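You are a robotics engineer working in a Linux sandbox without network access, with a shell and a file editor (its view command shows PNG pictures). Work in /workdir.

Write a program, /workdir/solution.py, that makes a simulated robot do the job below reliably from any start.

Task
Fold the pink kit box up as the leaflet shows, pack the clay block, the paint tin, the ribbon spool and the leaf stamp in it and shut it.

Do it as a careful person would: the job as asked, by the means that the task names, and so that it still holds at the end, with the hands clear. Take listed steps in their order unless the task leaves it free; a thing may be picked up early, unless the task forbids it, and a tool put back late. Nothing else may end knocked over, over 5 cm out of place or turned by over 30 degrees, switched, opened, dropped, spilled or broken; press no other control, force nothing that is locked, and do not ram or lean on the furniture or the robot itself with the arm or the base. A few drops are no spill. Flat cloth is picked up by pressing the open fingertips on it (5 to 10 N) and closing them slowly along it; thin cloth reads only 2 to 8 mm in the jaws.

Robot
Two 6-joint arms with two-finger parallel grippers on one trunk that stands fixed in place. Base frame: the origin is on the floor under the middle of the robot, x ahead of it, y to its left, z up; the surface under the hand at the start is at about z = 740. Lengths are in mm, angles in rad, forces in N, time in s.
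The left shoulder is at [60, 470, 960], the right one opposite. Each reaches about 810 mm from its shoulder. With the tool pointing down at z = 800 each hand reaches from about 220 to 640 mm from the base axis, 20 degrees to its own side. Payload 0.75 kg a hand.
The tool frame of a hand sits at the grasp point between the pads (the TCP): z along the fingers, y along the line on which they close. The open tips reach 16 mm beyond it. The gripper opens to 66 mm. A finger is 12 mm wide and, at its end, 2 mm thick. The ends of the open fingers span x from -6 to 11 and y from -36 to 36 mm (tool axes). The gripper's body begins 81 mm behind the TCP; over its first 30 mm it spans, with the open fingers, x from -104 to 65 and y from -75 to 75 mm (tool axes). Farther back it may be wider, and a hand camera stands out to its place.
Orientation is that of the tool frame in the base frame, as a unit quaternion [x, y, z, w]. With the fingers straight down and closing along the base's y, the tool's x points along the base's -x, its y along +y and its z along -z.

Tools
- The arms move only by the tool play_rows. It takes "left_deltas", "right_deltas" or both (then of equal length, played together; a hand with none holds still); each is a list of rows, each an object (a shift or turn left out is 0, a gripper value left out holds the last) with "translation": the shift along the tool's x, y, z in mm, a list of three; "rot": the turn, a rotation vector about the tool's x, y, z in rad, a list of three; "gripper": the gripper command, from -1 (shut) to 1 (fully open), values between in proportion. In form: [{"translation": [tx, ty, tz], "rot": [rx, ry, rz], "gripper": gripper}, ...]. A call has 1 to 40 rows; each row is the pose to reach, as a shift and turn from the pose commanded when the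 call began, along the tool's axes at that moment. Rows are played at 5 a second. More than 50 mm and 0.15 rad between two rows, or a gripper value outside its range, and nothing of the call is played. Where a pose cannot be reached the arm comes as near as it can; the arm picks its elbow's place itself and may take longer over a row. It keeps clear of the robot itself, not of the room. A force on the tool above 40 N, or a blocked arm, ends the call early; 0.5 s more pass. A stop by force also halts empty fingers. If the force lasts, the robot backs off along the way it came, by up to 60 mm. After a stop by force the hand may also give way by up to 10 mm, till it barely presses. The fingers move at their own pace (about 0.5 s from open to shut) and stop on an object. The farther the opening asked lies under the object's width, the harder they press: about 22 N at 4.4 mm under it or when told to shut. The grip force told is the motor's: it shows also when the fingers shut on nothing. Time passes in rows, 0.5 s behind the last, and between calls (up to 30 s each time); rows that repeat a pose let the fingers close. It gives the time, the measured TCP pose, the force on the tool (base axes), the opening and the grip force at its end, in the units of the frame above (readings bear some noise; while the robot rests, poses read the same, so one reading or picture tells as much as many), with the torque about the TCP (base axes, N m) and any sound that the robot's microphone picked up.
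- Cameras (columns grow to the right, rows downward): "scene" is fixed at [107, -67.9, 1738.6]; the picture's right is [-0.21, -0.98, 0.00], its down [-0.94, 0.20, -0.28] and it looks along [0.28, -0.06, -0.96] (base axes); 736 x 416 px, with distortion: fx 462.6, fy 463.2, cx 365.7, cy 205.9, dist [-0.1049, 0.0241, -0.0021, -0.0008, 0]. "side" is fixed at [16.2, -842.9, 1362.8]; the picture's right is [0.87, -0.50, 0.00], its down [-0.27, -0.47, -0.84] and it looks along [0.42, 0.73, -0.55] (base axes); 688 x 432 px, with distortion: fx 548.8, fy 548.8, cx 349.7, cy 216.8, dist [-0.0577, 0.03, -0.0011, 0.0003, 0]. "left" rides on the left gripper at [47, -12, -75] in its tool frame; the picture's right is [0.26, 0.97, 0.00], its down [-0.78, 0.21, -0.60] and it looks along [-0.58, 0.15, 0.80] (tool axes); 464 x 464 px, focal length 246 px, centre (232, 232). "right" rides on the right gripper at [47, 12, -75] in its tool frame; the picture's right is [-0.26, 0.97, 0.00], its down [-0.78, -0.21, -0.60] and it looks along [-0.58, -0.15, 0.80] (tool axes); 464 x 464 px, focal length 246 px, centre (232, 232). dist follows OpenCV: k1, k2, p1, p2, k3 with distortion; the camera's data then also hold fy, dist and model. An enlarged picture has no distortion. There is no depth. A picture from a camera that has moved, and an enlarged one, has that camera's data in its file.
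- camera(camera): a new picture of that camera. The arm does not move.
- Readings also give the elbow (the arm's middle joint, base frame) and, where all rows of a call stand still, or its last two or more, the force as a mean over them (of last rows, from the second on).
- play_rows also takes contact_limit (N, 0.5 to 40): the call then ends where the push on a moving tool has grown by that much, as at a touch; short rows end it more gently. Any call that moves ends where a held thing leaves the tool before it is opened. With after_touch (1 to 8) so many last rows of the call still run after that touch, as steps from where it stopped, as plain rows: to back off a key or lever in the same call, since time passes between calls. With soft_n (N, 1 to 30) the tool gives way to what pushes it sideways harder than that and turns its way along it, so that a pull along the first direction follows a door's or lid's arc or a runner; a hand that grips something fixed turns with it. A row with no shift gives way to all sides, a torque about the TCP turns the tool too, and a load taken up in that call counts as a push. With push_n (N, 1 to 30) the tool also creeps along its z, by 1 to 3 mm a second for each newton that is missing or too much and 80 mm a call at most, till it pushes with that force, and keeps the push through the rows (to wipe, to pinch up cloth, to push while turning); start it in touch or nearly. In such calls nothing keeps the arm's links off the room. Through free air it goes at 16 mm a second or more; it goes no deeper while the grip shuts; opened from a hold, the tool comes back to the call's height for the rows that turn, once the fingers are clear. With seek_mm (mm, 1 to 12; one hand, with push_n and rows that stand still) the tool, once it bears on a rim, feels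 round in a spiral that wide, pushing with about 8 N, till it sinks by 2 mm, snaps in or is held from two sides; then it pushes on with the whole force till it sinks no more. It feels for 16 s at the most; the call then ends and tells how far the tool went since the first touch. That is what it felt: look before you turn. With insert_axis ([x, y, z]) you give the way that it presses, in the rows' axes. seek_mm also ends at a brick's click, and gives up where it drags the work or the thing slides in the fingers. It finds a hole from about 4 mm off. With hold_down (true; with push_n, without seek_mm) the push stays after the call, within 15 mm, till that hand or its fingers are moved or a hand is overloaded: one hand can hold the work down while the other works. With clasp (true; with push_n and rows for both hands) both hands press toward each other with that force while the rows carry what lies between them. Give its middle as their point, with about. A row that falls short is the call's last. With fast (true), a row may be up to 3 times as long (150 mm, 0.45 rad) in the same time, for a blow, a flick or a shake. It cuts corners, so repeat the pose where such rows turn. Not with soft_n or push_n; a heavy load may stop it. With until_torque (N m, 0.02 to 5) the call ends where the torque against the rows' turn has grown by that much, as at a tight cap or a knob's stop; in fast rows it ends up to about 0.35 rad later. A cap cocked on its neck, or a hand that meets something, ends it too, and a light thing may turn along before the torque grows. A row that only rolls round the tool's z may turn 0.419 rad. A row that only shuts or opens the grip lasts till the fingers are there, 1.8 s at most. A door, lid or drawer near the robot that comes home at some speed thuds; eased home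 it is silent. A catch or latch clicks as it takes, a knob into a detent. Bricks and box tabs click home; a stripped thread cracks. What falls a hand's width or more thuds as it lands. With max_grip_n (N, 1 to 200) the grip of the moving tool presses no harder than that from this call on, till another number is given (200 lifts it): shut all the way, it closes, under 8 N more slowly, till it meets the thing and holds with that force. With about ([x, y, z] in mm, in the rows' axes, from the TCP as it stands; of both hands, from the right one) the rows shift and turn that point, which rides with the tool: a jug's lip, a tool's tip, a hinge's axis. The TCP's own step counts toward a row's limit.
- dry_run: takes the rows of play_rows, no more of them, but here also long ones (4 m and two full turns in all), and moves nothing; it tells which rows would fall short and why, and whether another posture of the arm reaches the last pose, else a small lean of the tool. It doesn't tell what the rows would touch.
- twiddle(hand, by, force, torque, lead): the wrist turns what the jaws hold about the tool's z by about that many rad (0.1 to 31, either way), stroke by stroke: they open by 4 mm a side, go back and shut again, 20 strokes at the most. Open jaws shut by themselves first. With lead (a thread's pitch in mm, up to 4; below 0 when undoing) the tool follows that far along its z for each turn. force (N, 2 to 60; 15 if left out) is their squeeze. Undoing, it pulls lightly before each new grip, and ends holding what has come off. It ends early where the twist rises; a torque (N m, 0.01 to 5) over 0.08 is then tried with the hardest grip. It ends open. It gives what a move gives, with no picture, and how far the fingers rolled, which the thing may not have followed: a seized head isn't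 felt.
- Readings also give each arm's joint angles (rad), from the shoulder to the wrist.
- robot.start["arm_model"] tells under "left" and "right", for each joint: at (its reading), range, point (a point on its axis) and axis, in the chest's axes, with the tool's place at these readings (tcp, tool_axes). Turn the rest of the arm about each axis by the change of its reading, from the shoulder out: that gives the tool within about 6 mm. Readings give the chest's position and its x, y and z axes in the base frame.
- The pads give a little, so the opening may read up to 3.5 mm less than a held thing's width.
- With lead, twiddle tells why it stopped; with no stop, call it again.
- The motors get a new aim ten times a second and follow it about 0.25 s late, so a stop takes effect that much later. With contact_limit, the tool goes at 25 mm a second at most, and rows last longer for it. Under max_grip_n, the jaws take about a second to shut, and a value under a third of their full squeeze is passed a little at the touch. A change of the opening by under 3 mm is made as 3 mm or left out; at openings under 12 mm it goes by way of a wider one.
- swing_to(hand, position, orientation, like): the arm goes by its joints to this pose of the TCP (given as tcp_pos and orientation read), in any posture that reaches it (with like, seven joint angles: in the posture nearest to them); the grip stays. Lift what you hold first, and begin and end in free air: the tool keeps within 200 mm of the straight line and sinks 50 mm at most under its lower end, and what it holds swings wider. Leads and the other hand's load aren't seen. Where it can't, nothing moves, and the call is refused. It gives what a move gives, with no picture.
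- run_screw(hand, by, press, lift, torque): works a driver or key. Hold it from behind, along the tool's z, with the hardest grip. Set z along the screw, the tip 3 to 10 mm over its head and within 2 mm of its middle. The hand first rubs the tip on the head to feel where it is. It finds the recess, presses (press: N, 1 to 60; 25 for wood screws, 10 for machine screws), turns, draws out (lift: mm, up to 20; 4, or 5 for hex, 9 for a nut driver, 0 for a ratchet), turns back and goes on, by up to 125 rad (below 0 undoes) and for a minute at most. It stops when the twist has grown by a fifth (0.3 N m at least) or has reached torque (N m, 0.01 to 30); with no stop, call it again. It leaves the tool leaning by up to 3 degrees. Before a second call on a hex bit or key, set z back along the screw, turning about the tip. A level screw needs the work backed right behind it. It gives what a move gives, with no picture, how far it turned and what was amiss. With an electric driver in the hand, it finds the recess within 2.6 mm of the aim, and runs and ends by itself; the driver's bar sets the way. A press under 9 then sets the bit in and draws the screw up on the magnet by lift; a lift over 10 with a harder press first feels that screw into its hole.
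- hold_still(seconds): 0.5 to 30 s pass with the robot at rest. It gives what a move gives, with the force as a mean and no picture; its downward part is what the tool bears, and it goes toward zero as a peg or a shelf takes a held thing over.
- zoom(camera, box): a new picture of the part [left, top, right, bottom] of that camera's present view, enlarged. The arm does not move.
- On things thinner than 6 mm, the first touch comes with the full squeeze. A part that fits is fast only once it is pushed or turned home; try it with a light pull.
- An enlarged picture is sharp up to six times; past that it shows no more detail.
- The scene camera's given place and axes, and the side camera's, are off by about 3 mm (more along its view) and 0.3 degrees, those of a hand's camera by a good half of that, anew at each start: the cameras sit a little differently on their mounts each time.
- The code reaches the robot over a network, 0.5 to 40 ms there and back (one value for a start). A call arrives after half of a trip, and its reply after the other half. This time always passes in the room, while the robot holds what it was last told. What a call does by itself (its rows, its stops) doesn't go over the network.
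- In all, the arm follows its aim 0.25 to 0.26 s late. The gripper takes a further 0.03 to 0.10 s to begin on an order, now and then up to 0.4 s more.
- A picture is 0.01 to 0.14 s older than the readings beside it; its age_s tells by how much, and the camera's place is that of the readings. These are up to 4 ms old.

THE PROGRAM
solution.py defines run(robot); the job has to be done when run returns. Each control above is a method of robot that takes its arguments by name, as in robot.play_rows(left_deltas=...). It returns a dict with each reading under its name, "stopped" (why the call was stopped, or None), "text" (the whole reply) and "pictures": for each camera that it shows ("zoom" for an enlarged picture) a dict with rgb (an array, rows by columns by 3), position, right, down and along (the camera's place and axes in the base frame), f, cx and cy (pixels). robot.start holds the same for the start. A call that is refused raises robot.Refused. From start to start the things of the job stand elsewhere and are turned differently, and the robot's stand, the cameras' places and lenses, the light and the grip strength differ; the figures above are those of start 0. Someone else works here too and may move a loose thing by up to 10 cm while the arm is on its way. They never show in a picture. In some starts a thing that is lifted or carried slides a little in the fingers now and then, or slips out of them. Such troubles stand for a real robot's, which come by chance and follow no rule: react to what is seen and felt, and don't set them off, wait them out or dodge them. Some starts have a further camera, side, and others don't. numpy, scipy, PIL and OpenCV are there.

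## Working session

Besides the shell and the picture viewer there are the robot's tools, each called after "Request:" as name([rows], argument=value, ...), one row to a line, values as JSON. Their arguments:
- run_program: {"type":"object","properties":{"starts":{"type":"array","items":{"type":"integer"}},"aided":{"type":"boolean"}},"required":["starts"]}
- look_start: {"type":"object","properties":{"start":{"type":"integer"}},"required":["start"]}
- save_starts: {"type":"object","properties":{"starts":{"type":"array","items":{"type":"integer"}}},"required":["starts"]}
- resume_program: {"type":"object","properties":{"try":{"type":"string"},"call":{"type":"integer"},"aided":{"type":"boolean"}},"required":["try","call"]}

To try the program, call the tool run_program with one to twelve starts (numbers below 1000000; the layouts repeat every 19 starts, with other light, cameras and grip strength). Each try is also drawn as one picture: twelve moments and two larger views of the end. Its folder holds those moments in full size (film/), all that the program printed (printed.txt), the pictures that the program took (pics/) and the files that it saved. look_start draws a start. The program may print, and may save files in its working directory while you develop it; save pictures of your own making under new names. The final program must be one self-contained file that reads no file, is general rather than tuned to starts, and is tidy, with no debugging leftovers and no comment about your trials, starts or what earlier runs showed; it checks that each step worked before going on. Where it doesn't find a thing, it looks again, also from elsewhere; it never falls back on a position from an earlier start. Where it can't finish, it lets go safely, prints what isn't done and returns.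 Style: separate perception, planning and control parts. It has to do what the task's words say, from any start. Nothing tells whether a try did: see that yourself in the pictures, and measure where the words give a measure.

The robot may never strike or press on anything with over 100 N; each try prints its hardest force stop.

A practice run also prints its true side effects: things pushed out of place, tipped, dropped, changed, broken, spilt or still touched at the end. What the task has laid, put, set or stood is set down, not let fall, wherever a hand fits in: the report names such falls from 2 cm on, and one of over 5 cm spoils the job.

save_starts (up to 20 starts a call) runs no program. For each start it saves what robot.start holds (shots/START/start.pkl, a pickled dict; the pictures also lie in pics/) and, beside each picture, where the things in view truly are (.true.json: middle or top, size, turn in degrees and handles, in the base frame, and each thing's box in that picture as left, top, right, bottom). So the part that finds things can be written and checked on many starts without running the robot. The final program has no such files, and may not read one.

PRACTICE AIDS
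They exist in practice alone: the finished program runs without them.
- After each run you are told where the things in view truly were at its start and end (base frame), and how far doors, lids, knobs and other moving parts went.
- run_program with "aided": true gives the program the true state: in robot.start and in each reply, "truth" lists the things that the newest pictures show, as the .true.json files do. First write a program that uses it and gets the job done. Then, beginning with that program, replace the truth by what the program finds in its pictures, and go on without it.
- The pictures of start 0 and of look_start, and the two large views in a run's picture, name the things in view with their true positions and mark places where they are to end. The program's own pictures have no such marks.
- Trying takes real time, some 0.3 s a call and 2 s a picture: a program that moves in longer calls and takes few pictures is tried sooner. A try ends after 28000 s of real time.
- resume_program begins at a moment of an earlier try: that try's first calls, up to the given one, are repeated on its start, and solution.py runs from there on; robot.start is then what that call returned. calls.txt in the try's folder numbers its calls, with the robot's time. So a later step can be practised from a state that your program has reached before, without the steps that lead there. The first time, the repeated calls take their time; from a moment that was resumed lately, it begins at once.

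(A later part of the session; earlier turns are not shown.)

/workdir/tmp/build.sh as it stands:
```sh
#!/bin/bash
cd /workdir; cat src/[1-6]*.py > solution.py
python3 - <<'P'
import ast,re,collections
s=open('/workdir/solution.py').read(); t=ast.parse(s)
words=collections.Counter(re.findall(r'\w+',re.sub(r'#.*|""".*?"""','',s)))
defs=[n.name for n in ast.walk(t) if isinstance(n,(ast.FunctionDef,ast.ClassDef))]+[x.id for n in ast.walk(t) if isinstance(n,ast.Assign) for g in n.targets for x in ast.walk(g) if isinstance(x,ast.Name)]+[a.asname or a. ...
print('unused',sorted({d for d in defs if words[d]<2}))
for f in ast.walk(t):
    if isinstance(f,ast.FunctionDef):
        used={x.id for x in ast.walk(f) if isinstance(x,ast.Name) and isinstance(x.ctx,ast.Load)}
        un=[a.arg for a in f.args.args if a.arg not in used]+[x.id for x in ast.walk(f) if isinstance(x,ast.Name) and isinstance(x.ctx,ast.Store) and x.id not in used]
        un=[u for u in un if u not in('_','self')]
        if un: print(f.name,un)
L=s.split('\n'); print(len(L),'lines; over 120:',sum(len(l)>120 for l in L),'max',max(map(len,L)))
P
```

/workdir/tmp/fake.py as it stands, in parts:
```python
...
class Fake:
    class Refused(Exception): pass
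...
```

Request:
run_program(starts=[122,127,152,150], aided=true)

```text
start 122: the program ran to its end; ended at 878 s after 362 calls; force stops 1, the hardest at 40 N; side effects: none; picture: runs/087_start122/film.png
truly, at the start (base frame, mm): pink kit box middle [308.0, -152.0, 741.0], turned 115.0 degrees; clay block middle [473.0, 78.0, 749.0], turned -78.0 degrees; pink kit box inside top [307.0, -153.0, 743.0], turned 115.0 degrees; paint tin middle [593.0, -47.0, 749.0], turned -110.0 degrees; ribbon spool middle [630.0, -222.0, 749.0], turned -129.0 degrees; leaf stamp middle [657.0, -131.0, 749.0], turned -100.0 degrees; pink kit box right front ear middle [369.0, -3.0, 741.0], turned to -0.0 degrees (shut 90.0, open 0.0); pink kit box left side middle [355.0, -253.0, 741.0], turned to 0.0 degrees (shut 90.0, open 0.0); pink kit box right side middle [262.0, -52.0, 741.0], turned to 0.0 degrees (shut 90.0, open 0.0); leaflet middle [443.0, -480.0, 873.0], turned -139.0 degrees; pink kit box front wall middle [414.0, -104.0, 741.0], turned to -0.0 degrees (shut 90.0, open 0.0); pink kit box wall top middle [438.0, -93.0, 741.0], turned to -0.0 degrees (shut 90.0, open 0.0); pink kit box left front ear middle [461.0, -204.0, 741.0], turned to -0.0 degrees (shut 90.0, open 0.0); pink kit box inner wall middle [463.0, -81.0, 741.0], turned to 0.0 degrees (shut 90.0, open 0.0); pink kit box left back ear middle [250.0, -301.0, 741.0], turned to 0.0 degrees (shut 90.0, open 0.0); pink kit box back wall middle [203.0, -201.0, 741.0], turned to -0.0 degrees (shut 90.0, open 0.0)
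truly, at the end (base frame, mm): pink kit box middle [530.0, 42.0, 741.0], turned 137.0 degrees; clay block middle [596.0, 207.0, 749.0], turned 11.0 degrees; pink kit box inside top [529.0, 41.0, 743.0], turned 137.0 degrees; paint tin middle [554.0, -200.0, 749.0], turned -139.0 degrees; ribbon spool middle [630.0, -222.0, 749.0], turned -129.0 degrees; leaf stamp middle [657.0, -131.0, 749.0], turned -100.0 degrees; leaflet middle [443.0, -480.0, 873.0], turned -139.0 degrees; pink kit box right side middle [466.0, 101.0, 766.0], turned to 89.1 degrees (shut 90.0, open 0.0); pink kit box lid flap middle [315.0, -191.0, 768.0], turned to 74.9 degrees (shut 90.0, open 0.0); pink kit box right front ear middle [547.0, 146.0, 766.0], turned to 89.6 degrees (shut 90.0, open 0.0); pink kit box right back ear middle [427.0, 19.0, 766.0], turned to 93.0 degrees (shut 90.0, open 0.0); pink kit box wall top middle [590.0, 107.0, 790.0], turned to 89.0 degrees (shut 90.0, open 0.0); pink kit box left lid wing middle [434.0, -181.0, 765.0], turned to 92.8 degrees (shut 90.0, open 0.0); pink kit box inner wall middle [587.0, 104.0, 766.0], turned to 90.2 degrees (shut 90.0, open 0.0); pink kit box front wall middle [592.0, 110.0, 766.0], turned to 89.4 degrees (shut 90.0, open 0.0); pink kit box lid middle [377.0, -124.0, 746.0], turned to -0.0 degrees (shut 90.0, open 0.0)
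truly, parts that move: pink kit box right front ear turns from 90 (shut) to 0 (open) degrees: -0 at the start, -5.3 to 91.6 on the way, 89.6 at the end; pink kit box left side turns from 90 (shut) to 0 (open) degrees: 0 at the start, 0 to 135.7 on the way, 89.1 at the end; pink kit box right side turns from 90 (shut) to 0 (open) degrees: 0 at the start, 0 to 137.1 on the way, 89.1 at the end; pink kit box front wall turns from 90 (shut) to 0 (open) degrees: -0 at the start, -0.1 to 91 on the way, 89.4 at the end; pink kit box wall top turns from 90 (shut) to 0 (open) degrees: -0 at the start, -0 to 98.2 on the way, 89 at the end; pink kit box left front ear turns from 90 (shut) to 0 (open) degrees: -0 at the start, -2.6 to 91.4 on the way, 89.6 at the end; pink kit box inner wall turns from 90 (shut) to 0 (open) degrees: 0 at the start, 0 to 106.2 on the way, 90.2 at the end; pink kit box left back ear turns from 90 (shut) to 0 (open) degrees: 0 at the start, -2.6 to 172 on the way, 93.1 at the end
raising the left-hand wall: a move ended early: stopped in row 4 (right hand): the force on the tool passed its limit at 40 N (the readings are from after the stop); the commanded pose is now the measured one
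finished

start 127: the program ran to its end; ended at 841 s after 354 calls; force stops 0; side effects: none; picture: runs/087_start127/film.png
truly, at the start (base frame, mm): pink kit box middle [323.0, -135.0, 741.0], turned 116.0 degrees; clay block middle [448.0, 70.0, 749.0], turned -51.0 degrees; pink kit box inside top [321.0, -135.0, 743.0], turned 116.0 degrees; paint tin middle [540.0, 21.0, 749.0], turned -157.0 degrees; ribbon spool middle [581.0, -250.0, 749.0], turned -159.0 degrees; leaf stamp middle [598.0, -63.0, 749.0], turned -144.0 degrees; pink kit box left side middle [372.0, -234.0, 741.0], turned to 0.0 degrees (shut 90.0, open 0.0); pink kit box left back ear middle [268.0, -285.0, 741.0], turned to 0.0 degrees (shut 90.0, open 0.0); pink kit box left front ear middle [477.0, -182.0, 741.0], turned to -0.0 degrees (shut 90.0, open 0.0); pink kit box right side middle [274.0, -35.0, 741.0], turned to 0.0 degrees (shut 90.0, open 0.0); pink kit box right front ear middle [379.0, 16.0, 741.0], turned to -0.0 degrees (shut 90.0, open 0.0); pink kit box front wall middle [427.0, -83.0, 741.0], turned to -0.0 degrees (shut 90.0, open 0.0); pink kit box back wall middle [219.0, -186.0, 741.0], turned to -0.0 degrees (shut 90.0, open 0.0); pink kit box wall top middle [451.0, -71.0, 741.0], turned to -0.0 degrees (shut 90.0, open 0.0); pink kit box inner wall middle [475.0, -59.0, 741.0], turned to 0.0 degrees (shut 90.0, open 0.0); leaflet middle [420.0, -500.0, 873.0], turned -147.0 degrees
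truly, at the end (base frame, mm): pink kit box middle [542.0, 42.0, 741.0], turned 137.0 degrees; clay block middle [592.0, 200.0, 749.0], turned -22.0 degrees; pink kit box inside top [541.0, 41.0, 743.0], turned 137.0 degrees; paint tin middle [611.0, -172.0, 749.0], turned 172.0 degrees; ribbon spool middle [581.0, -250.0, 749.0], turned -159.0 degrees; leaf stamp middle [483.0, -284.0, 749.0], turned 96.0 degrees; leaflet middle [420.0, -500.0, 873.0], turned -147.0 degrees; pink kit box right side middle [478.0, 101.0, 766.0], turned to 89.1 degrees (shut 90.0, open 0.0); pink kit box lid flap middle [329.0, -190.0, 767.0], turned to 80.6 degrees (shut 90.0, open 0.0); pink kit box right front ear middle [559.0, 146.0, 766.0], turned to 89.6 degrees (shut 90.0, open 0.0); pink kit box right back ear middle [439.0, 18.0, 766.0], turned to 92.5 degrees (shut 90.0, open 0.0); pink kit box wall top middle [602.0, 107.0, 790.0], turned to 89.2 degrees (shut 90.0, open 0.0); pink kit box left lid wing middle [447.0, -182.0, 764.0], turned to 92.8 degrees (shut 90.0, open 0.0); pink kit box inner wall middle [599.0, 104.0, 766.0], turned to 90.0 degrees (shut 90.0, open 0.0); pink kit box front wall middle [604.0, 110.0, 766.0], turned to 89.4 degrees (shut 90.0, open 0.0); pink kit box lid middle [389.0, -125.0, 745.0], turned to -0.0 degrees (shut 90.0, open 0.0)
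truly, parts that move: pink kit box left side turns from 90 (shut) to 0 (open) degrees: 0 at the start, 0 to 134.7 on the way, 89.1 at the end; pink kit box left back ear turns from 90 (shut) to 0 (open) degrees: 0 at the start, -1.2 to 172 on the way, 92.8 at the end; pink kit box left front ear turns from 90 (shut) to 0 (open) degrees: -0 at the start, -1.2 to 92.2 on the way, 89.6 at the end; pink kit box right side turns from 90 (shut) to 0 (open) degrees: 0 at the start, 0 to 130.6 on the way, 89.1 at the end; pink kit box right front ear turns from 90 (shut) to 0 (open) degrees: -0 at the start, -0 to 92.5 on the way, 89.6 at the end; pink kit box front wall turns from 90 (shut) to 0 (open) degrees: -0 at the start, -0.1 to 91.3 on the way, 89.4 at the end; pink kit box back wall turns from 90 (shut) to 0 (open) degrees: -0 at the start, -0.4 to 83.7 on the way, 1.5 at the end; pink kit box wall top turns from 90 (shut) to 0 (open) degrees: -0 at the start, -0 to 98.3 on the way, 89.2 at the end
finished

start 152: the program ran to its end; ended at 803 s after 333 calls; force stops 0; side effects: none; picture: runs/087_start152/film.png
truly, at the start (base frame, mm): pink kit box middle [307.0, -155.0, 741.0], turned 125.0 degrees; clay block middle [428.0, 95.0, 749.0], turned -58.0 degrees; pink kit box inside top [306.0, -156.0, 743.0], turned 125.0 degrees; paint tin middle [523.0, 59.0, 749.0], turned -125.0 degrees; ribbon spool middle [555.0, -169.0, 749.0], turned -138.0 degrees; leaf stamp middle [591.0, -82.0, 749.0], turned -108.0 degrees; leaflet middle [588.0, -376.0, 873.0], turned -126.0 degrees; pink kit box left side middle [371.0, -245.0, 741.0], turned to 0.0 degrees (shut 90.0, open 0.0); pink kit box left back ear middle [277.0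, -312.0, 741.0], turned to 0.0 degrees (shut 90.0, open 0.0); pink kit box right front ear middle [339.0, 3.0, 741.0], turned to -0.0 degrees (shut 90.0, open 0.0); pink kit box left front ear middle [467.0, -177.0, 741.0], turned to -0.0 degrees (shut 90.0, open 0.0); pink kit box inner wall middle [446.0, -56.0, 741.0], turned to 0.0 degrees (shut 90.0, open 0.0); pink kit box wall top middle [424.0, -72.0, 741.0], turned to -0.0 degrees (shut 90.0, open 0.0); pink kit box front wall middle [402.0, -88.0, 741.0], turned to -0.0 degrees (shut 90.0, open 0.0); pink kit box right side middle [243.0, -65.0, 741.0], turned to 0.0 degrees (shut 90.0, open 0.0); pink kit box back wall middle [213.0, -222.0, 741.0], turned to -0.0 degrees (shut 90.0, open 0.0)
truly, at the end (base frame, mm): pink kit box middle [515.0, 72.0, 741.0], turned 138.0 degrees; clay block middle [546.0, 245.0, 749.0], turned -178.0 degrees; pink kit box inside top [514.0, 70.0, 743.0], turned 138.0 degrees; paint tin middle [587.0, 175.0, 749.0], turned -125.0 degrees; ribbon spool middle [555.0, -169.0, 749.0], turned -138.0 degrees; leaf stamp middle [591.0, -82.0, 749.0], turned -108.0 degrees; pink kit box right side middle [451.0, 130.0, 766.0], turned to 89.1 degrees (shut 90.0, open 0.0); pink kit box right front ear middle [532.0, 176.0, 766.0], turned to 89.6 degrees (shut 90.0, open 0.0); pink kit box right back ear middle [412.0, 48.0, 766.0], turned to 93.0 degrees (shut 90.0, open 0.0); pink kit box wall top middle [575.0, 137.0, 790.0], turned to 88.7 degrees (shut 90.0, open 0.0); pink kit box lid flap middle [301.0, -163.0, 763.0], turned to 74.6 degrees (shut 90.0, open 0.0); pink kit box inner wall middle [572.0, 134.0, 766.0], turned to 90.5 degrees (shut 90.0, open 0.0); pink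 kit box front wall middle [577.0, 139.0, 766.0], turned to 89.4 degrees (shut 90.0, open 0.0); pink kit box left lid wing middle [421.0, -153.0, 762.0], turned to 90.6 degrees (shut 90.0, open 0.0); leaflet middle [588.0, -376.0, 873.0], turned -126.0 degrees; pink kit box back wall middle [437.0, -14.0, 742.0], turned to 0.6 degrees (shut 90.0, open 0.0)
truly, parts that move: pink kit box left side turns from 90 (shut) to 0 (open) degrees: 0 at the start, 0 to 135.3 on the way, 89.1 at the end; pink kit box left back ear turns from 90 (shut) to 0 (open) degrees: 0 at the start, -2.3 to 172 on the way, 93.2 at the end; pink kit box right front ear turns from 90 (shut) to 0 (open) degrees: -0 at the start, -0.1 to 90.9 on the way, 89.6 at the end; pink kit box left front ear turns from 90 (shut) to 0 (open) degrees: -0 at the start, -2.4 to 90.9 on the way, 89.6 at the end; pink kit box inner wall turns from 90 (shut) to 0 (open) degrees: 0 at the start, 0 to 110 on the way, 90.5 at the end; pink kit box wall top turns from 90 (shut) to 0 (open) degrees: -0 at the start, -0 to 98.3 on the way, 88.7 at the end; pink kit box front wall turns from 90 (shut) to 0 (open) degrees: -0 at the start, -0.1 to 90.8 on the way, 89.4 at the end; pink kit box right side turns from 90 (shut) to 0 (open) degrees: 0 at the start, 0 to 132.1 on the way, 89.1 at the end
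finished

start 150: the program ran to its end; ended at 843 s after 344 calls; force stops 0; side effects: none; picture: runs/087_start150/film.png
truly, at the start (base frame, mm): pink kit box middle [326.0, -152.0, 741.0], turned 142.0 degrees; clay block middle [421.0, 78.0, 749.0], turned -35.0 degrees; pink kit box inside top [325.0, -153.0, 743.0], turned 142.0 degrees; paint tin middle [561.0, 27.0, 749.0], turned -145.0 degrees; ribbon spool middle [585.0, -162.0, 749.0], turned -117.0 degrees; leaf stamp middle [570.0, -77.0, 749.0], turned -128.0 degrees; pink kit box right front ear middle [312.0, 9.0, 741.0], turned to -0.0 degrees (shut 90.0, open 0.0); pink kit box inner wall middle [431.0, -19.0, 741.0], turned to 0.0 degrees (shut 90.0, open 0.0); pink kit box wall top middle [415.0, -40.0, 741.0], turned to -0.0 degrees (shut 90.0, open 0.0); pink kit box front wall middle [398.0, -61.0, 741.0], turned to -0.0 degrees (shut 90.0, open 0.0); pink kit box left side middle [413.0, -221.0, 741.0], turned to 0.0 degrees (shut 90.0, open 0.0); leaflet middle [397.0, -459.0, 873.0], turned -134.0 degrees; pink kit box left back ear middle [341.0, -311.0, 741.0], turned to 0.0 degrees (shut 90.0, open 0.0); pink kit box back wall middle [254.0, -243.0, 741.0], turned to -0.0 degrees (shut 90.0, open 0.0); pink kit box right side middle [239.0, -83.0, 741.0], turned to 0.0 degrees (shut 90.0, open 0.0); pink kit box left front ear middle [485.0, -128.0, 741.0], turned to -0.0 degrees (shut 90.0, open 0.0)
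truly, at the end (base frame, mm): pink kit box middle [522.0, 67.0, 741.0], turned 137.0 degrees; clay block middle [554.0, 243.0, 749.0], turned -126.0 degrees; pink kit box inside top [521.0, 65.0, 743.0], turned 137.0 degrees; paint tin middle [612.0, 176.0, 749.0], turned -115.0 degrees; ribbon spool middle [585.0, -162.0, 749.0], turned -117.0 degrees; leaf stamp middle [643.0, -242.0, 749.0], turned 171.0 degrees; leaflet middle [397.0, -459.0, 873.0], turned -134.0 degrees; pink kit box right side middle [458.0, 125.0, 766.0], turned to 89.1 degrees (shut 90.0, open 0.0); pink kit box right front ear middle [539.0, 171.0, 766.0], turned to 89.6 degrees (shut 90.0, open 0.0); pink kit box right back ear middle [419.0, 43.0, 766.0], turned to 92.8 degrees (shut 90.0, open 0.0); pink kit box lid flap middle [307.0, -167.0, 766.0], turned to 74.2 degrees (shut 90.0, open 0.0); pink kit box wall top middle [582.0, 132.0, 790.0], turned to 88.9 degrees (shut 90.0, open 0.0); pink kit box inner wall middle [579.0, 129.0, 766.0], turned to 90.3 degrees (shut 90.0, open 0.0); pink kit box front wall middle [584.0, 134.0, 766.0], turned to 89.4 degrees (shut 90.0, open 0.0); pink kit box left lid wing middle [427.0, -157.0, 764.0], turned to 93.0 degrees (shut 90.0, open 0.0); pink kit box back wall middle [444.0, -19.0, 742.0], turned to 1.5 degrees (shut 90.0, open 0.0)
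truly, parts that move: pink kit box right front ear turns from 90 (shut) to 0 (open) degrees: -0 at the start, -0 to 91.1 on the way, 89.6 at the end; pink kit box inner wall turns from 90 (shut) to 0 (open) degrees: 0 at the start, 0 to 107.8 on the way, 90.3 at the end; pink kit box wall top turns from 90 (shut) to 0 (open) degrees: -0 at the start, -0 to 98.2 on the way, 88.9 at the end; pink kit box front wall turns from 90 (shut) to 0 (open) degrees: -0 at the start, -0.1 to 90.9 on the way, 89.4 at the end; pink kit box left side turns from 90 (shut) to 0 (open) degrees: 0 at the start, 0 to 136.3 on the way, 89.1 at the end; pink kit box left back ear turns from 90 (shut) to 0 (open) degrees: 0 at the start, -4.3 to 172 on the way, 93.3 at the end; pink kit box back wall turns from 90 (shut) to 0 (open) degrees: -0 at the start, -0.5 to 83.6 on the way, 1.5 at the end; pink kit box right side turns from 90 (shut) to 0 (open) degrees: 0 at the start, 0 to 131.2 on the way, 89.1 at the end
finished
```

```bash
cd /workdir; cp old/solution_084.py solution.py; for r in runs/087_start*; do echo "== $(basename $r)"; grep "^BLIND" $r/log.txt | cut -c1-110; grep -E "^(wing|flap).* cpu" $r/log.txt | cut -c1-140; awk '/STAGE wing\+/,/STAGE flap/' $r/log.txt | grep -A4 "^shows" | grep '^#' | sed -E 's/  */ /g; s/\[ /[/g; s/ tip \[[^]]*\]//g; s/ g[0-9-]+//g; s/B\[.*wing(.)=/ w\1=/; s/B\[.*//' | cut -c1-150; done
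```

```text
== 087_start122
BLIND survey 1 #11 t=15 box [103.6 345.3] 28.9 err [  9.4 -18.9   3.9] 
BLIND survey 12 #152 t=398 box [178. 376.] 37.8 err [ 5.8  1.  -0.2] side+=80/78 frontE+=68/66
BLIND survey 23 #332 t=812 box [395.9 352.9] 46.2 err [-0.5 -4.6  1.2] wing+=89/89
wing+ cpu10 #332 t=812 box [395.9 352.9] 46.2 err [-0.5 -4.6  1.2] 
wing- cpu4 #347 t=846 box [404.4 355.5] 46.0 err [6.4 0.5 1. ] wing-=91/93
flap cpu3 #362 t=878 box [410.2 349.5] 47.9 err [7.2 0.9 0.9] flap=73/75
#319 left n=19 z9.6 miss [1. 3.2 -1.8] gap 28.4 F2,4,15 right n=19 z3.0 miss [2.3 -6.6 0.3] gap 0.0 F-4,-4,27  w+=172
#320 left n=9 z71.3 miss [1.4 -0.1 1.8] gap 29.2 F-0,-2,-4 right n=9 z3.1 miss [2.1 -6.5 0.4] gap 0.0 F-6,-3,25  w+=89
#321 right n=11 z75.1 miss [1.4 -1. 1.2] gap 0.0 F-2,0,-4  w+=89
#340 right n=19 z11.5 miss [-7.7 2.5 0.2] gap 29.9 F-3,3,21 left n=19 z4.3 miss [-0.2 4.3 -0.4] gap 0.0 F-1,1,21  w+=89
#341 right n=9 z71.9 miss [1.3 -1.5 2.5] gap 31.1 F-2,1,-4 left n=9 z4.4 miss [-0.4 4.2 -0.3] gap 0.0 F-0,1,26  w+=89
#342 left n=11 z73.2 miss [1. 1.6 -0.8] gap 0.0 F-0,1,-4  w+=89
== 087_start127
BLIND survey 1 #11 t=14 box [136.5 334. ] 28.6 err [ 9.7 -4.6  2.6] 
BLIND survey 12 #147 t=382 box [226.7 290. ] 46.4 err [ 0.4 -0.8 -0.6] 
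BLIND survey 23 #342 t=815 box [413.3 353.4] 46.8 err [ 1.1 -1.6 -0.2] flap=64/74
wing+ cpu7 #306 t=738 box [406.9 359.6] 44.8 err [ 1.  -1.5 -0.2] wing+=90/89
wing- cpu4 #321 t=772 box [406.8 360.4] 45.5 err [ 1.4 -2.2  0.5] wing-=90/93
flap cpu9 #354 t=841 box [412.8 355. ] 47.6 err [ 0.9 -1.1  0.6] flap=81/81
#299 left n=19 z10.0 miss [2.6 1.8 -1.4] gap 29.2 F0,-4,19 right n=19 z2.8 miss [4.7 -8.9 0.1] gap 0.0 F-3,-4,23  w+=172
#300 left n=9 z71.8 miss [2.8 -2.9 2.4] gap 29.4 F-2,-9,-2 right n=9 z2.9 miss [4.7 -8.7 0.2] gap 0.0 F-5,-5,26  w+=89
#301 right n=11 z73.6 miss [0.9 -1.1 -0.4] gap 0.0 F-0,1,-4  w+=89
#314 right n=19 z11.0 miss [-7.4 1. -0.4] gap 30.0 F-3,2,23 left n=19 z4.1 miss [-1.8 2.2 -0.6] gap 0.0 F0,6,20  w+=89
#315 right n=9 z67.2 miss [0.2 -0.7 -2.2] gap 31.3 F-0,1,-3 left n=9 z4.2 miss [-2. 2.2 -0.5] gap 0.0 F1,3,24  w+=89
#316 left n=11 z72.5 miss [-0.5 1.5 -1.5] gap 0.0 F0,1,-3  w+=89
== 087_start150
BLIND survey 1 #11 t=15 box [112.7 344.3] 53.1 err [ -2.9 -11.8   1.1] 
BLIND survey 12 #146 t=394 box [222.  290.2] 45.7 err [-6.8  0.8 -0.3] 
BLIND survey 23 #329 t=810 box [396.  320.2] 46.2 err [-11.6  -7.4   0.2] wing-=92/93
wing+ cpu6 #308 t=761 box [405.7 320.5] 45.7 err [-5.5 -0.8 -0.3] wing+=88/91
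wing- cpu7 #329 t=810 box [396.  320.2] 46.2 err [-11.6  -7.4   0.2] 
flap cpu4 #344 t=843 box [411.6 319.1] 47.7 err [-5.3 -1.6  0.7] flap=69/74
#301 left n=19 z10.4 miss [2. 1.3 -1. ] gap 30.0 F-1,-5,14 right n=19 z3.0 miss [3.3 -7.3 0.2] gap 0.0 F-2,-5,21  w+=172
#302 left n=9 z70.1 miss [-0.3 -0.1 0.7] gap 31.1 F0,2,-5 right n=9 z3.0 miss [3.2 -7.3 0.2] gap 0.0 F-5,-1,24  w+=91
#303 right n=11 z73.1 miss [1.5 -1.5 -0.9] gap 0.0 F-1,2,-5  w+=91
#316 right n=19 z11.2 miss [-6.3 4.2 -0.2] gap 29.2 F6,2,19 left n=19 z5.1 miss [-1.5 2.2 0.6] gap 0.0 F6,9,22  w+=91
#317 right n=9 z70.5 miss [2. -1.6 1.1] gap 31.1 F2,-1,-3 left n=9 z5.2 miss [-1.7 2.2 0.7] gap 0.0 F2,2,25  w+=91
#318 left n=11 z77.5 miss [-1. -2.6 3.5] gap 0.0 F-4,-8,-2  w+=91
== 087_start152
BLIND survey 1 #11 t=14 box [107.4 325.1] 35.3 err [-1.1  1.1  0.3] 
BLIND survey 12 #149 t=398 box [227. 289.] 45.8 err [-2.2  0.2 -0.2] front=45/43 side+=69/69 side-=67/69
BLIND survey 23 #333 t=803 box [413.1 313.4] 47.1 err [-1.3 -1.5 -0.9] flap=73/75
wing+ cpu6 #297 t=726 box [406.5 319. ] 45.3 err [-2.  -2.1 -0.7] wing+=91/91
wing- cpu4 #312 t=760 box [406.6 319.5] 45.5 err [-1.5 -2.4 -0.5] wing-=90/91
flap cpu7 #333 t=803 box [413.1 313.4] 47.1 err [-1.3 -1.5 -0.9] 
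#290 left n=19 z10.2 miss [3. 1.2 -1.2] gap 30.0 F1,-7,14 right n=19 z2.8 miss [0.7 -4.5 0.1] gap 0.0 F-3,-5,26  w+=172
#291 left n=9 z71.5 miss [0.2 -1.9 2. ] gap 31.4 F-1,-4,-4 right n=9 z2.8 miss [0.6 -4.4 0.1] gap 0.0 F-6,-3,26  w+=91
#292 right n=11 z73.6 miss [1.3 -1.3 -0.4] gap 0.0 F-1,1,-4  w+=91
#305 right n=19 z11.7 miss [-6.8 0.6 0.3] gap 28.1 F-1,1,18 left n=19 z4.3 miss [-3.4 2.2 -0.3] gap 0.0 F-0,2,22  w+=91
#306 right n=9 z70.3 miss [0.3 -0.6 0.8] gap 31.4 F-1,0,-5 left n=9 z4.4 miss [-3.5 2.1 -0.2] gap 0.0 F-1,-1,24  w+=91
#307 left n=11 z73.5 miss [-1.3 -0.9 -0.5] gap 0.0 F-0,-1,-4  w+=91
```

```bash
cd /workdir && awk '/STAGE side\+/,/STAGE fear-/' runs/087_start122/log.txt | grep -v "^thing\|  try" | sed -E 's/  */ /g; s/\[ /[/g; s/ g[0-9-]+//g' | cut -c1-230 | head -30; echo; awk '/STAGE side\+/,/STAGE fear-/' runs/080_start127/log.txt | grep -B4 "force on the tool" | sed -E 's/  */ /g; s/\[ /[/g; s/ g[0-9-]+//g' | cut -c1-230
```

```text
STAGE side+
plans 12 739
pair ('left', {'along': -40, 'lean': 0, 'flip': -1, 'name': 'side+', 'twist': 1, 'size': (48, 177, 38), 'last': 130, 'dwell': 25}) ('right', {'closing': 0, 'pitch': 25, 'lean': 20, 'flip': 1, 'spot': [0, -25], 'force': 21.0})
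#90 right n=11 tip [181.5 383.9] z67.9 miss [1.2 -0.9 1.3] gap 0.0 F-7,1,2 B[178.2 352.1 133. ] side-=76
#91 left n=11 tip [222.8 247.1] z67.2 miss [-0.8 2.2 -1.1] gap 66.1 F3,11,-0 B[178.2 352.1 133. ] side-=76
look left 545 1.0 sur 0.5 [0.3 -0.2 -0. ] [-0. 0. -0.] [-0.4 0.2 0.1 -0.1] 
#93 right n=9 tip [179. 381.8] z5.9 miss [-1.8 -1.4 1.3] gap 0.0 F-5,-0,24 B[178.2 352.1 133. ] side-=76
#94 left n=10 tip [223.9 259.9] z5.6 miss [4.6 -1.2 3.3] gap 66.1 F5,26,-2 right n=10 tip [177.9 384.6] z5.3 miss [0. -3.3 1.4] gap 0.0 F-3,-10,24 B[179.6 355. 132. ] side-=76 side+=4
#95 left n=18 tip [232.7 259.7] z26.0 miss [-1.1 7. -13.3] gap 66.1 F3,17,-7 right n=18 tip [178.3 386.2] z5.0 miss [1.4 -4.2 1.1] gap 0.0 F-4,-8,24 B[179.6 356.4 131. ] side-=76 side+=13
shows True {'side+': 32} [316, 363, 389, 332, 180, 65, 241]
T STOP a move ended early: stopped in row 4 (right hand): the force on the tool passed its limit at 40 N (the readings are from after the stop); the commande
#97 left n=14 tip [232.9 266.6] z32.4 miss [0.4 0.1 0.2] gap 54.2 F-1,-2,-1 right n=14 tip [180.9 389.2] z8.2 miss [-0.3 -0.6 0.1] gap 0.0 F-0,1,3 B[180.3 362.7 130. ] side-=76 side+=22
#98 left n=7 tip [236.1 265.2] z71.6 miss [1.2 3.2 -2.4] gap 65.9 F2,1,-4 B[180.3 369.8 129. ] side-=76 side+=15
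#99 right n=8 tip [177.4 391.6] z69.3 miss [-1.5 -3. -4.6] gap 27.5 F-1,1,-5 B[171.8 371.2 128. ] side-=76 side+=15
chose True 4 {'side+': 14}
#103 left n=12 tip [438.9 28.3] z171.9 miss [0.4 0.3 1.9] gap 65.9 F1,-6,-1 B[171.8 371.2 128. ] side-=76 side+=15
#105 right n=11 tip [-83.4 454.1] z242.8 miss [2.1 -0.1 2.8] gap 65.5 F4,-2,0 B[171.8 371.2 128. ] side-=76 side+=15
chose True 5 {'side+': 14}
plans 10 760
pair ('left', {'along': -40, 'lean': 0, 'flip': -1, 'name': 'side+', 'twist': 1, 'size': (48, 177, 38), 'last': 130, 'dwell': 25}) ('right', {'closing': 0, 'pitch': 25, 'lean': 20, 'flip': 1, 'spot': [0, -25], 'force': 21.0})
#107 right n=12 tip [174.3 399.9] z67.9 miss [1.6 1.1 1.3] gap 0.0 F-5,1,2 B[171.8 371.2 128. ] side-=76 side+=15
#108 left n=11 tip [225.6 268.7] z68.5 miss [0.1 2.2 0.2] gap 65.9 F2,12,-0 B[171.8 371.2 128. ] side-=76 side+=15
look left 550 1.0 sur 0.6 [0.3 -0.1 -0.1] [-0. 0. -0.] [-0.3 0.2 0. -0.4 -0.1] 
#110 right n=9 tip [168.7 398.4] z5.0 miss [-3.1 -2.1 0.4] gap 0.0 F-5,-2,24 B[171.8 371.2 128. ] side-=76 side+=15
#111 left n=10 tip [225.8 281.4] z6.0 miss [5.2 -1.4 3.7] gap 66.1 F2,21,1 right n=10 tip [168.7 398.6] z4.9 miss [-2.9 -2.3 0.4] gap 0.0 F-3,-8,25 B[171.8 371.2 128. ] side-=76 side+=19
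#112 left n=18 tip [231.5 294.1] z45.0 miss [6.3 -3.3 5.7] gap 66.1 F2,6,-6 right n=18 tip [168.7 399. ] z4.9 miss [-2.7 -2.5 0.4] gap 0.0 F-1,-5,25 B[171.8 371.2 128. ] side-=76 side+=49
shows True {'side+': 32} [1124, 1112, 1086, 1003, 896, 768, 600]
#114 left n=14 tip [221.7 333.4] z33.3 miss [2.4 -0.6 1.2] gap 26.5 F2,17,6 right n=14 tip [168.9 398.8] z5.0 miss [-2.7 -2.2 0.5] gap 0.0 F-5,-2,23 B[171.8 371.2 128. ] side-=76 side+=135
#116 left n=7 tip [225.9 283.7] z74.9 miss [-0.2 0.4 0.6] gap 26.1 F-0,1,-5 right n=7 tip [169.2 398.8] z4.6 miss [-2.4 -2. 0.1] gap 0.0 F-3,-1,26 B[172.5 370.5 128. ] side-=76 side+=82
#117 right n=11 tip [169.5 398.5] z74.7 miss [0.1 0.4 0.7] gap 0.0 F-1,1,-4 B[173.2 371.2 128. ] side-=76 side+=82

#88 left n=11 tip [232.7 253.3] z67.1 miss [1.5 1.1 -1.2] gap 65.9 F3,10,1 B[181.7 359.9 133. ] side-=74
look left 593 1.0 sur 0.3 [-0.1 0.1 -0. ] [-0. 0. -0.] [0.3 -0.1 0. 0. ] 
#90 right n=9 tip [217.4 386.5] z3.7 miss [-3.3 -2.1 -0.9] gap 0.0 F-0,-1,20 B[181.7 359.9 133. ] side-=74
#91 left n=10 tip [230.8 261.7] z3.4 miss [1.1 -0.9 1.1] gap 66.2 F0,16,-2 right n=10 tip [217.6 386.9] z4.2 miss [-3.1 -2.4 -1.1] gap 0.0 F-1,-7,23 B[182.4 360.6 133. ] side-=74
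T STOP a move ended early: stopped in row 13 (right hand): the force on the tool passed its limit at 40 N (the readings are from after the stop); the command
```

```bash
cd /workdir && for r in runs/080_start*; do echo "$(basename $r) $(grep -E "^(wing|flap).* cpu" $r/log.txt | grep -oE "(wing.|flap)=[0-9]+/[0-9]+" | tr '\n' ' ') | $(grep -E "^(shut|press) cpu" $r/log.txt | grep -oE "(lid|back|wing.|flap)=[0-9]+/[0-9]+" | tr '\n' ' ')"; done
```

```text
080_start120 wing+=87/89 wing-=90/91 flap=72/76  | back=86/13 lid=100/92 flap=70/88 wing+=92/89 
080_start121 wing+=85/89 wing+=88/89 wing-=90/91 flap=74/77  | back=83/14 lid=90/93 flap=74/87 lid=96/92 
080_start122 wing+=84/88 wing+=87/88 wing-=88/91 flap=73/75  | back=88/16 lid=83/92 flap=72/88 back=85/16 lid=93/92 
080_start123 wing+=89/89 wing-=89/91 flap=72/75  | back=86/16 lid=96/91 flap=67/88 
080_start124 wing+=88/90 wing-=89/91 flap=75/75  | back=86/14 lid=99/91 flap=72/88 
080_start125 wing+=89/89 wing-=91/91 flap=72/74  | back=89/15 lid=91/93 flap=67/86 
080_start126 wing+=89/89 wing-=90/91 flap=72/76  | back=85/16 lid=95/92 flap=74/88 
080_start127 wing+=85/94 wing+=88/93 wing-=92/91 flap=76/74  | back=85/19 lid=86/92 flap=72/88 wing+=96/93 back=96/19 flap=66/88 
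080_start128 wing+=89/89 wing-=89/91 flap=74/75  | back=87/13 lid=91/92 flap=74/88 
080_start129 wing+=89/89 wing-=89/91 flap=73/75  | back=85/14 lid=102/92 flap=70/88 wing+=95/89 
080_start131 wing+=89/89 wing-=90/91 flap=72/76  | back=87/16 lid=91/92 flap=72/88 
080_start132 wing+=86/89 wing-=89/91 flap=72/76  | back=87/13 lid=91/92 flap=72/88 
```

```bash
cd /workdir && bash tmp/build.sh && rm -rf old/src_088 && cp -r src old/src_088 && cp solution.py old/solution_088.py && cat > /tmp/t_ref.py <<'E'
import sys,runpy; sys.path.insert(0,'/workdir/tmp')
from fake import Fake
for which,after in (('swing_to',0),('play_rows',0),('play_rows',2)):
    f=Fake(0); real=getattr(f,which); n=[0]
    def bad(*a,real=real,**k):
        n[0]+=1
        if n[0]>after: raise f.Refused('no')
        return real(*a,**k)
    setattr(f,which,bad)
    print(which,after,end=': '); runpy.run_path('/workdir/solution.py')['run'](f); print('returned')
E
cd /tmp && python3 /tmp/t_ref.py 2>&1 | cut -c1-160; cd /workdir; grep -nE "open\(|pickle|truth|import (os|sys|json)|TODO|start [0-9]|run [0-9]" solution.py; diff <(cat old/solution_084.py) solution.py | grep -c '^[<>]'
```

```text
unused ['run']
2425 lines; over 120: 0 max 120
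swing_to 0: Stopped: a move was refused: no. Not done: raising the right-hand wall, raising the left-hand wall, folding the right-hand front ear, folding the le
returned
play_rows 0: Stopped: a move was refused: no. Not done: raising the right-hand wall, raising the left-hand wall, folding the right-hand front ear, folding the l
returned
play_rows 2: Stopped: a move was refused: no. Not done: raising the right-hand wall, raising the left-hand wall, folding the right-hand front ear, folding the l
returned
86
```

Request:
run_program(starts=[155,156,157,158,159,160,161,162,163,164,165,166], aided=false)

```text
start 155: the program ran to its end; ended at 1055 s after 440 calls; force stops 0; side effects: none; picture: runs/088_start155/film.png
truly, at the start (base frame, mm): pink kit box middle [279.0, -139.0, 741.0], turned 154.0 degrees; clay block middle [431.0, 75.0, 749.0], turned -44.0 degrees; pink kit box inside top [278.0, -140.0, 743.0], turned 154.0 degrees; paint tin middle [527.0, 82.0, 749.0], turned -170.0 degrees; ribbon spool middle [533.0, -130.0, 749.0], turned -141.0 degrees; leaf stamp middle [554.0, -13.0, 749.0], turned -136.0 degrees; pink kit box inner wall middle [355.0, 14.0, 741.0], turned to 0.0 degrees (shut 90.0, open 0.0); pink kit box wall top middle [343.0, -10.0, 741.0], turned to -0.0 degrees (shut 90.0, open 0.0); pink kit box right front ear middle [232.0, 16.0, 741.0], turned to -0.0 degrees (shut 90.0, open 0.0); pink kit box front wall middle [330.0, -35.0, 741.0], turned to -0.0 degrees (shut 90.0, open 0.0); pink kit box left side middle [378.0, -188.0, 741.0], turned to 0.0 degrees (shut 90.0, open 0.0); pink kit box back wall middle [228.0, -242.0, 741.0], turned to -0.0 degrees (shut 90.0, open 0.0); pink kit box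 left back ear middle [327.0, -291.0, 741.0], turned to 0.0 degrees (shut 90.0, open 0.0); pink kit box right side middle [180.0, -90.0, 741.0], turned to 0.0 degrees (shut 90.0, open 0.0); pink kit box left front ear middle [430.0, -82.0, 741.0], turned to -0.0 degrees (shut 90.0, open 0.0); pink kit box lid middle [179.0, -341.0, 741.0], turned to 0.0 degrees (shut 90.0, open 0.0)
truly, at the end (base frame, mm): pink kit box middle [418.0, -9.0, 741.0], turned 156.0 degrees; clay block middle [402.0, 31.0, 752.0], turned -24.0 degrees; pink kit box inside top [418.0, -10.0, 743.0], turned 156.0 degrees; paint tin middle [429.0, -59.0, 752.0], turned -165.0 degrees; ribbon spool middle [371.0, -36.0, 752.0], turned -105.0 degrees; leaf stamp middle [465.0, -10.0, 752.0], turned -144.0 degrees; leaflet middle [419.0, -536.0, 873.0], turned -145.0 degrees; pink kit box wall top middle [455.0, 72.0, 789.0], turned to 91.1 degrees (shut 90.0, open 0.0); pink kit box front wall middle [456.0, 75.0, 766.0], turned to 89.4 degrees (shut 90.0, open 0.0); pink kit box inner wall middle [453.0, 68.0, 766.0], turned to 88.0 degrees (shut 90.0, open 0.0); pink kit box lid flap middle [451.0, 64.0, 769.0], turned to 86.7 degrees (shut 90.0, open 0.0); pink kit box right side middle [339.0, 26.0, 766.0], turned to 89.5 degrees (shut 90.0, open 0.0); pink kit box right lid wing middle [342.0, 21.0, 770.0], turned to 90.5 degrees (shut 90.0, open 0.0); pink kit box left front ear middle [507.0, 48.0, 766.0], turned to 89.6 degrees (shut 90.0, open 0.0); pink kit box lid middle [416.0, -15.0, 789.0], turned to 93.0 degrees (shut 90.0, open 0.0); pink kit box back wall middle [381.0, -94.0, 766.0], turned to 87.5 degrees (shut 90.0, open 0.0)
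truly, parts that move: pink kit box inner wall turns from 90 (shut) to 0 (open) degrees: 0 at the start, 0 to 107.9 on the way, 88 at the end; pink kit box wall top turns from 90 (shut) to 0 (open) degrees: -0 at the start, -0 to 98.3 on the way, 91.1 at the end; pink kit box right front ear turns from 90 (shut) to 0 (open) degrees: -0 at the start, -0.1 to 91.1 on the way, 89.6 at the end; pink kit box front wall turns from 90 (shut) to 0 (open) degrees: -0 at the start, -0.1 to 90.8 on the way, 89.4 at the end; pink kit box left side turns from 90 (shut) to 0 (open) degrees: 0 at the start, 0 to 135 on the way, 89.5 at the end; pink kit box back wall turns from 90 (shut) to 0 (open) degrees: -0 at the start, -0.5 to 87.5 on the way, 87.5 at the end; pink kit box left back ear turns from 90 (shut) to 0 (open) degrees: 0 at the start, -1.4 to 172 on the way, 92.8 at the end; pink kit box right side turns from 90 (shut) to 0 (open) degrees: 0 at the start, 0 to 132.6 on the way, 89.5 at the end
The box is folded, packed and shut.

start 156: the program ran to its end; ended at 1074 s after 427 calls; force stops 0; side effects: none; picture: runs/088_start156/film.png
truly, at the start (base frame, mm): pink kit box middle [283.0, -152.0, 741.0], turned 130.0 degrees; clay block middle [516.0, 105.0, 749.0], turned -56.0 degrees; pink kit box inside top [282.0, -153.0, 743.0], turned 130.0 degrees; paint tin middle [486.0, -10.0, 749.0], turned -144.0 degrees; ribbon spool middle [528.0, -137.0, 749.0], turned -140.0 degrees; leaf stamp middle [625.0, -89.0, 749.0], turned -121.0 degrees; leaflet middle [467.0, -459.0, 873.0], turned -134.0 degrees; pink kit box left side middle [353.0, -237.0, 741.0], turned to 0.0 degrees (shut 90.0, open 0.0); pink kit box left front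 ear middle [444.0, -162.0, 741.0], turned to -0.0 degrees (shut 90.0, open 0.0); pink kit box right front ear middle [303.0, 8.0, 741.0], turned to -0.0 degrees (shut 90.0, open 0.0); pink kit box inner wall middle [414.0, -44.0, 741.0], turned to 0.0 degrees (shut 90.0, open 0.0); pink kit box left back ear middle [265.0, -311.0, 741.0], turned to 0.0 degrees (shut 90.0, open 0.0); pink kit box wall top middle [393.0, -61.0, 741.0], turned to -0.0 degrees (shut 90.0, open 0.0); pink kit box front wall middle [372.0, -78.0, 741.0], turned to -0.0 degrees (shut 90.0, open 0.0); pink kit box right side middle [212.0, -67.0, 741.0], turned to 0.0 degrees (shut 90.0, open 0.0); pink kit box back wall middle [194.0, -226.0, 741.0], turned to -0.0 degrees (shut 90.0, open 0.0)
truly, at the end (base frame, mm): pink kit box middle [427.0, -6.0, 741.0], turned 158.0 degrees; clay block middle [403.0, 27.0, 752.0], turned -22.0 degrees; pink kit box inside top [427.0, -8.0, 743.0], turned 158.0 degrees; paint tin middle [438.0, -57.0, 752.0], turned -135.0 degrees; ribbon spool middle [379.0, -40.0, 752.0], turned 169.0 degrees; leaf stamp middle [476.0, 4.0, 752.0], turned -142.0 degrees; pink kit box right front ear middle [406.0, 97.0, 766.0], turned to 89.6 degrees (shut 90.0, open 0.0); leaflet middle [467.0, -459.0, 873.0], turned -134.0 degrees; pink kit box wall top middle [460.0, 76.0, 790.0], turned to 87.9 degrees (shut 90.0, open 0.0); pink kit box front wall middle [461.0, 79.0, 766.0], turned to 89.4 degrees (shut 90.0, open 0.0); pink kit box lid flap middle [457.0, 69.0, 771.0], turned to 87.8 degrees (shut 90.0, open 0.0); pink kit box inner wall middle [459.0, 73.0, 766.0], turned to 91.2 degrees (shut 90.0, open 0.0); pink kit box right side middle [347.0, 26.0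, 766.0], turned to 89.6 degrees (shut 90.0, open 0.0); pink kit box right lid wing middle [349.0, 21.0, 772.0], turned to 88.2 degrees (shut 90.0, open 0.0); pink kit box left front ear middle [513.0, 55.0, 766.0], turned to 89.6 degrees (shut 90.0, open 0.0); pink kit box lid middle [425.0, -13.0, 790.0], turned to 91.8 degrees (shut 90.0, open 0.0)
truly, parts that move: pink kit box left side turns from 90 (shut) to 0 (open) degrees: 0 at the start, 0 to 135.6 on the way, 89.6 at the end; pink kit box left front ear turns from 90 (shut) to 0 (open) degrees: -0 at the start, -2.8 to 92.4 on the way, 89.6 at the end; pink kit box right front ear turns from 90 (shut) to 0 (open) degrees: -0 at the start, -0.1 to 92.8 on the way, 89.6 at the end; pink kit box inner wall turns from 90 (shut) to 0 (open) degrees: 0 at the start, 0 to 107.7 on the way, 91.2 at the end; pink kit box left back ear turns from 90 (shut) to 0 (open) degrees: 0 at the start, -2.8 to 172 on the way, 92.8 at the end; pink kit box wall top turns from 90 (shut) to 0 (open) degrees: -0 at the start, -0 to 98.3 on the way, 87.9 at the end; pink kit box front wall turns from 90 (shut) to 0 (open) degrees: -0 at the start, -0.1 to 91.4 on the way, 89.4 at the end; pink kit box right side turns from 90 (shut) to 0 (open) degrees: 0 at the start, 0 to 133.4 on the way, 89.6 at the end
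The box is folded, packed and shut.

start 157: the program ran to its end; ended at 1056 s after 425 calls; force stops 0; side effects: none; picture: runs/088_start157/film.png
truly, at the start (base frame, mm): pink kit box middle [331.0, -135.0, 741.0], turned 140.0 degrees; clay block middle [491.0, 110.0, 749.0], turned -37.0 degrees; pink kit box inside top [330.0, -136.0, 743.0], turned 140.0 degrees; paint tin middle [553.0, 53.0, 749.0], turned -134.0 degrees; ribbon spool middle [524.0, -193.0, 749.0], turned -118.0 degrees; leaf stamp middle [597.0, -105.0, 749.0], turned -106.0 degrees; pink kit box left back ear middle [340.0, -294.0, 741.0], turned to 0.0 degrees (shut 90.0, open 0.0); pink kit box right front ear middle [323.0, 27.0, 741.0], turned to -0.0 degrees (shut 90.0, open 0.0); pink kit box left side middle [415.0, -206.0, 741.0], turned to 0.0 degrees (shut 90.0, open 0.0); pink kit box back wall middle [256.0, -223.0, 741.0], turned to -0.0 degrees (shut 90.0, open 0.0); pink kit box inner wall middle [441.0, -5.0, 741.0], turned to 0.0 degrees (shut 90.0, open 0.0); pink kit box wall top middle [423.0, -26.0, 741.0], turned to -0.0 degrees (shut 90.0, open 0.0); pink kit box front wall middle [406.0, -46.0, 741.0], turned to -0.0 degrees (shut 90.0, open 0.0); pink kit box left lid wing middle [259.0, -375.0, 741.0], turned to 0.0 degrees (shut 90.0, open 0.0); leaflet middle [489.0, -474.0, 873.0], turned -128.0 degrees; pink kit box right side middle [246.0, -63.0, 741.0], turned to 0.0 degrees (shut 90.0, open 0.0)
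truly, at the end (base frame, mm): pink kit box middle [417.0, -16.0, 741.0], turned 156.0 degrees; clay block middle [394.0, 19.0, 752.0], turned -24.0 degrees; pink kit box inside top [417.0, -17.0, 743.0], turned 156.0 degrees; paint tin middle [427.0, -58.0, 752.0], turned -160.0 degrees; ribbon spool middle [367.0, -48.0, 752.0], turned -52.0 degrees; leaf stamp middle [469.0, -8.0, 752.0], turned -145.0 degrees; pink kit box right front ear middle [402.0, 89.0, 766.0], turned to 89.6 degrees (shut 90.0, open 0.0); pink kit box wall top middle [454.0, 65.0, 790.0], turned to 89.9 degrees (shut 90.0, open 0.0); leaflet middle [489.0, -474.0, 873.0], turned -128.0 degrees; pink kit box front wall middle [455.0, 68.0, 766.0], turned to 89.4 degrees (shut 90.0, open 0.0); pink kit box lid flap middle [451.0, 57.0, 773.0], turned to 88.1 degrees (shut 90.0, open 0.0); pink kit box inner wall middle [452.0, 61.0, 766.0], turned to 89.2 degrees (shut 90.0, open 0.0); pink kit box right side middle [338.0, 20.0, 766.0], turned to 89.5 degrees (shut 90.0, open 0.0); pink kit box right lid wing middle [341.0, 15.0, 772.0], turned to 90.5 degrees (shut 90.0, open 0.0); pink kit box left front ear middle [506.0, 41.0, 766.0], turned to 89.6 degrees (shut 90.0, open 0.0); pink kit box lid middle [414.0, -22.0, 791.0], turned to 91.4 degrees (shut 90.0, open 0.0)
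truly, parts that move: pink kit box left back ear turns from 90 (shut) to 0 (open) degrees: 0 at the start, -1.3 to 172 on the way, 93.2 at the end; pink kit box right front ear turns from 90 (shut) to 0 (open) degrees: -0 at the start, -0.1 to 91.5 on the way, 89.6 at the end; pink kit box left side turns from 90 (shut) to 0 (open) degrees: 0 at the start, 0 to 134.8 on the way, 89.5 at the end; pink kit box back wall turns from 90 (shut) to 0 (open) degrees: -0 at the start, -0.7 to 83.6 on the way, 14.9 at the end; pink kit box inner wall turns from 90 (shut) to 0 (open) degrees: 0 at the start, 0 to 106.9 on the way, 89.2 at the end; pink kit box wall top turns from 90 (shut) to 0 (open) degrees: -0 at the start, -0 to 98.3 on the way, 89.9 at the end; pink kit box front wall turns from 90 (shut) to 0 (open) degrees: -0 at the start, -0.1 to 91 on the way, 89.4 at the end; pink kit box left lid wing turns from 90 (shut) to 0 (open) degrees: 0 at the start, 0 to 172 on the way, 90 at the end
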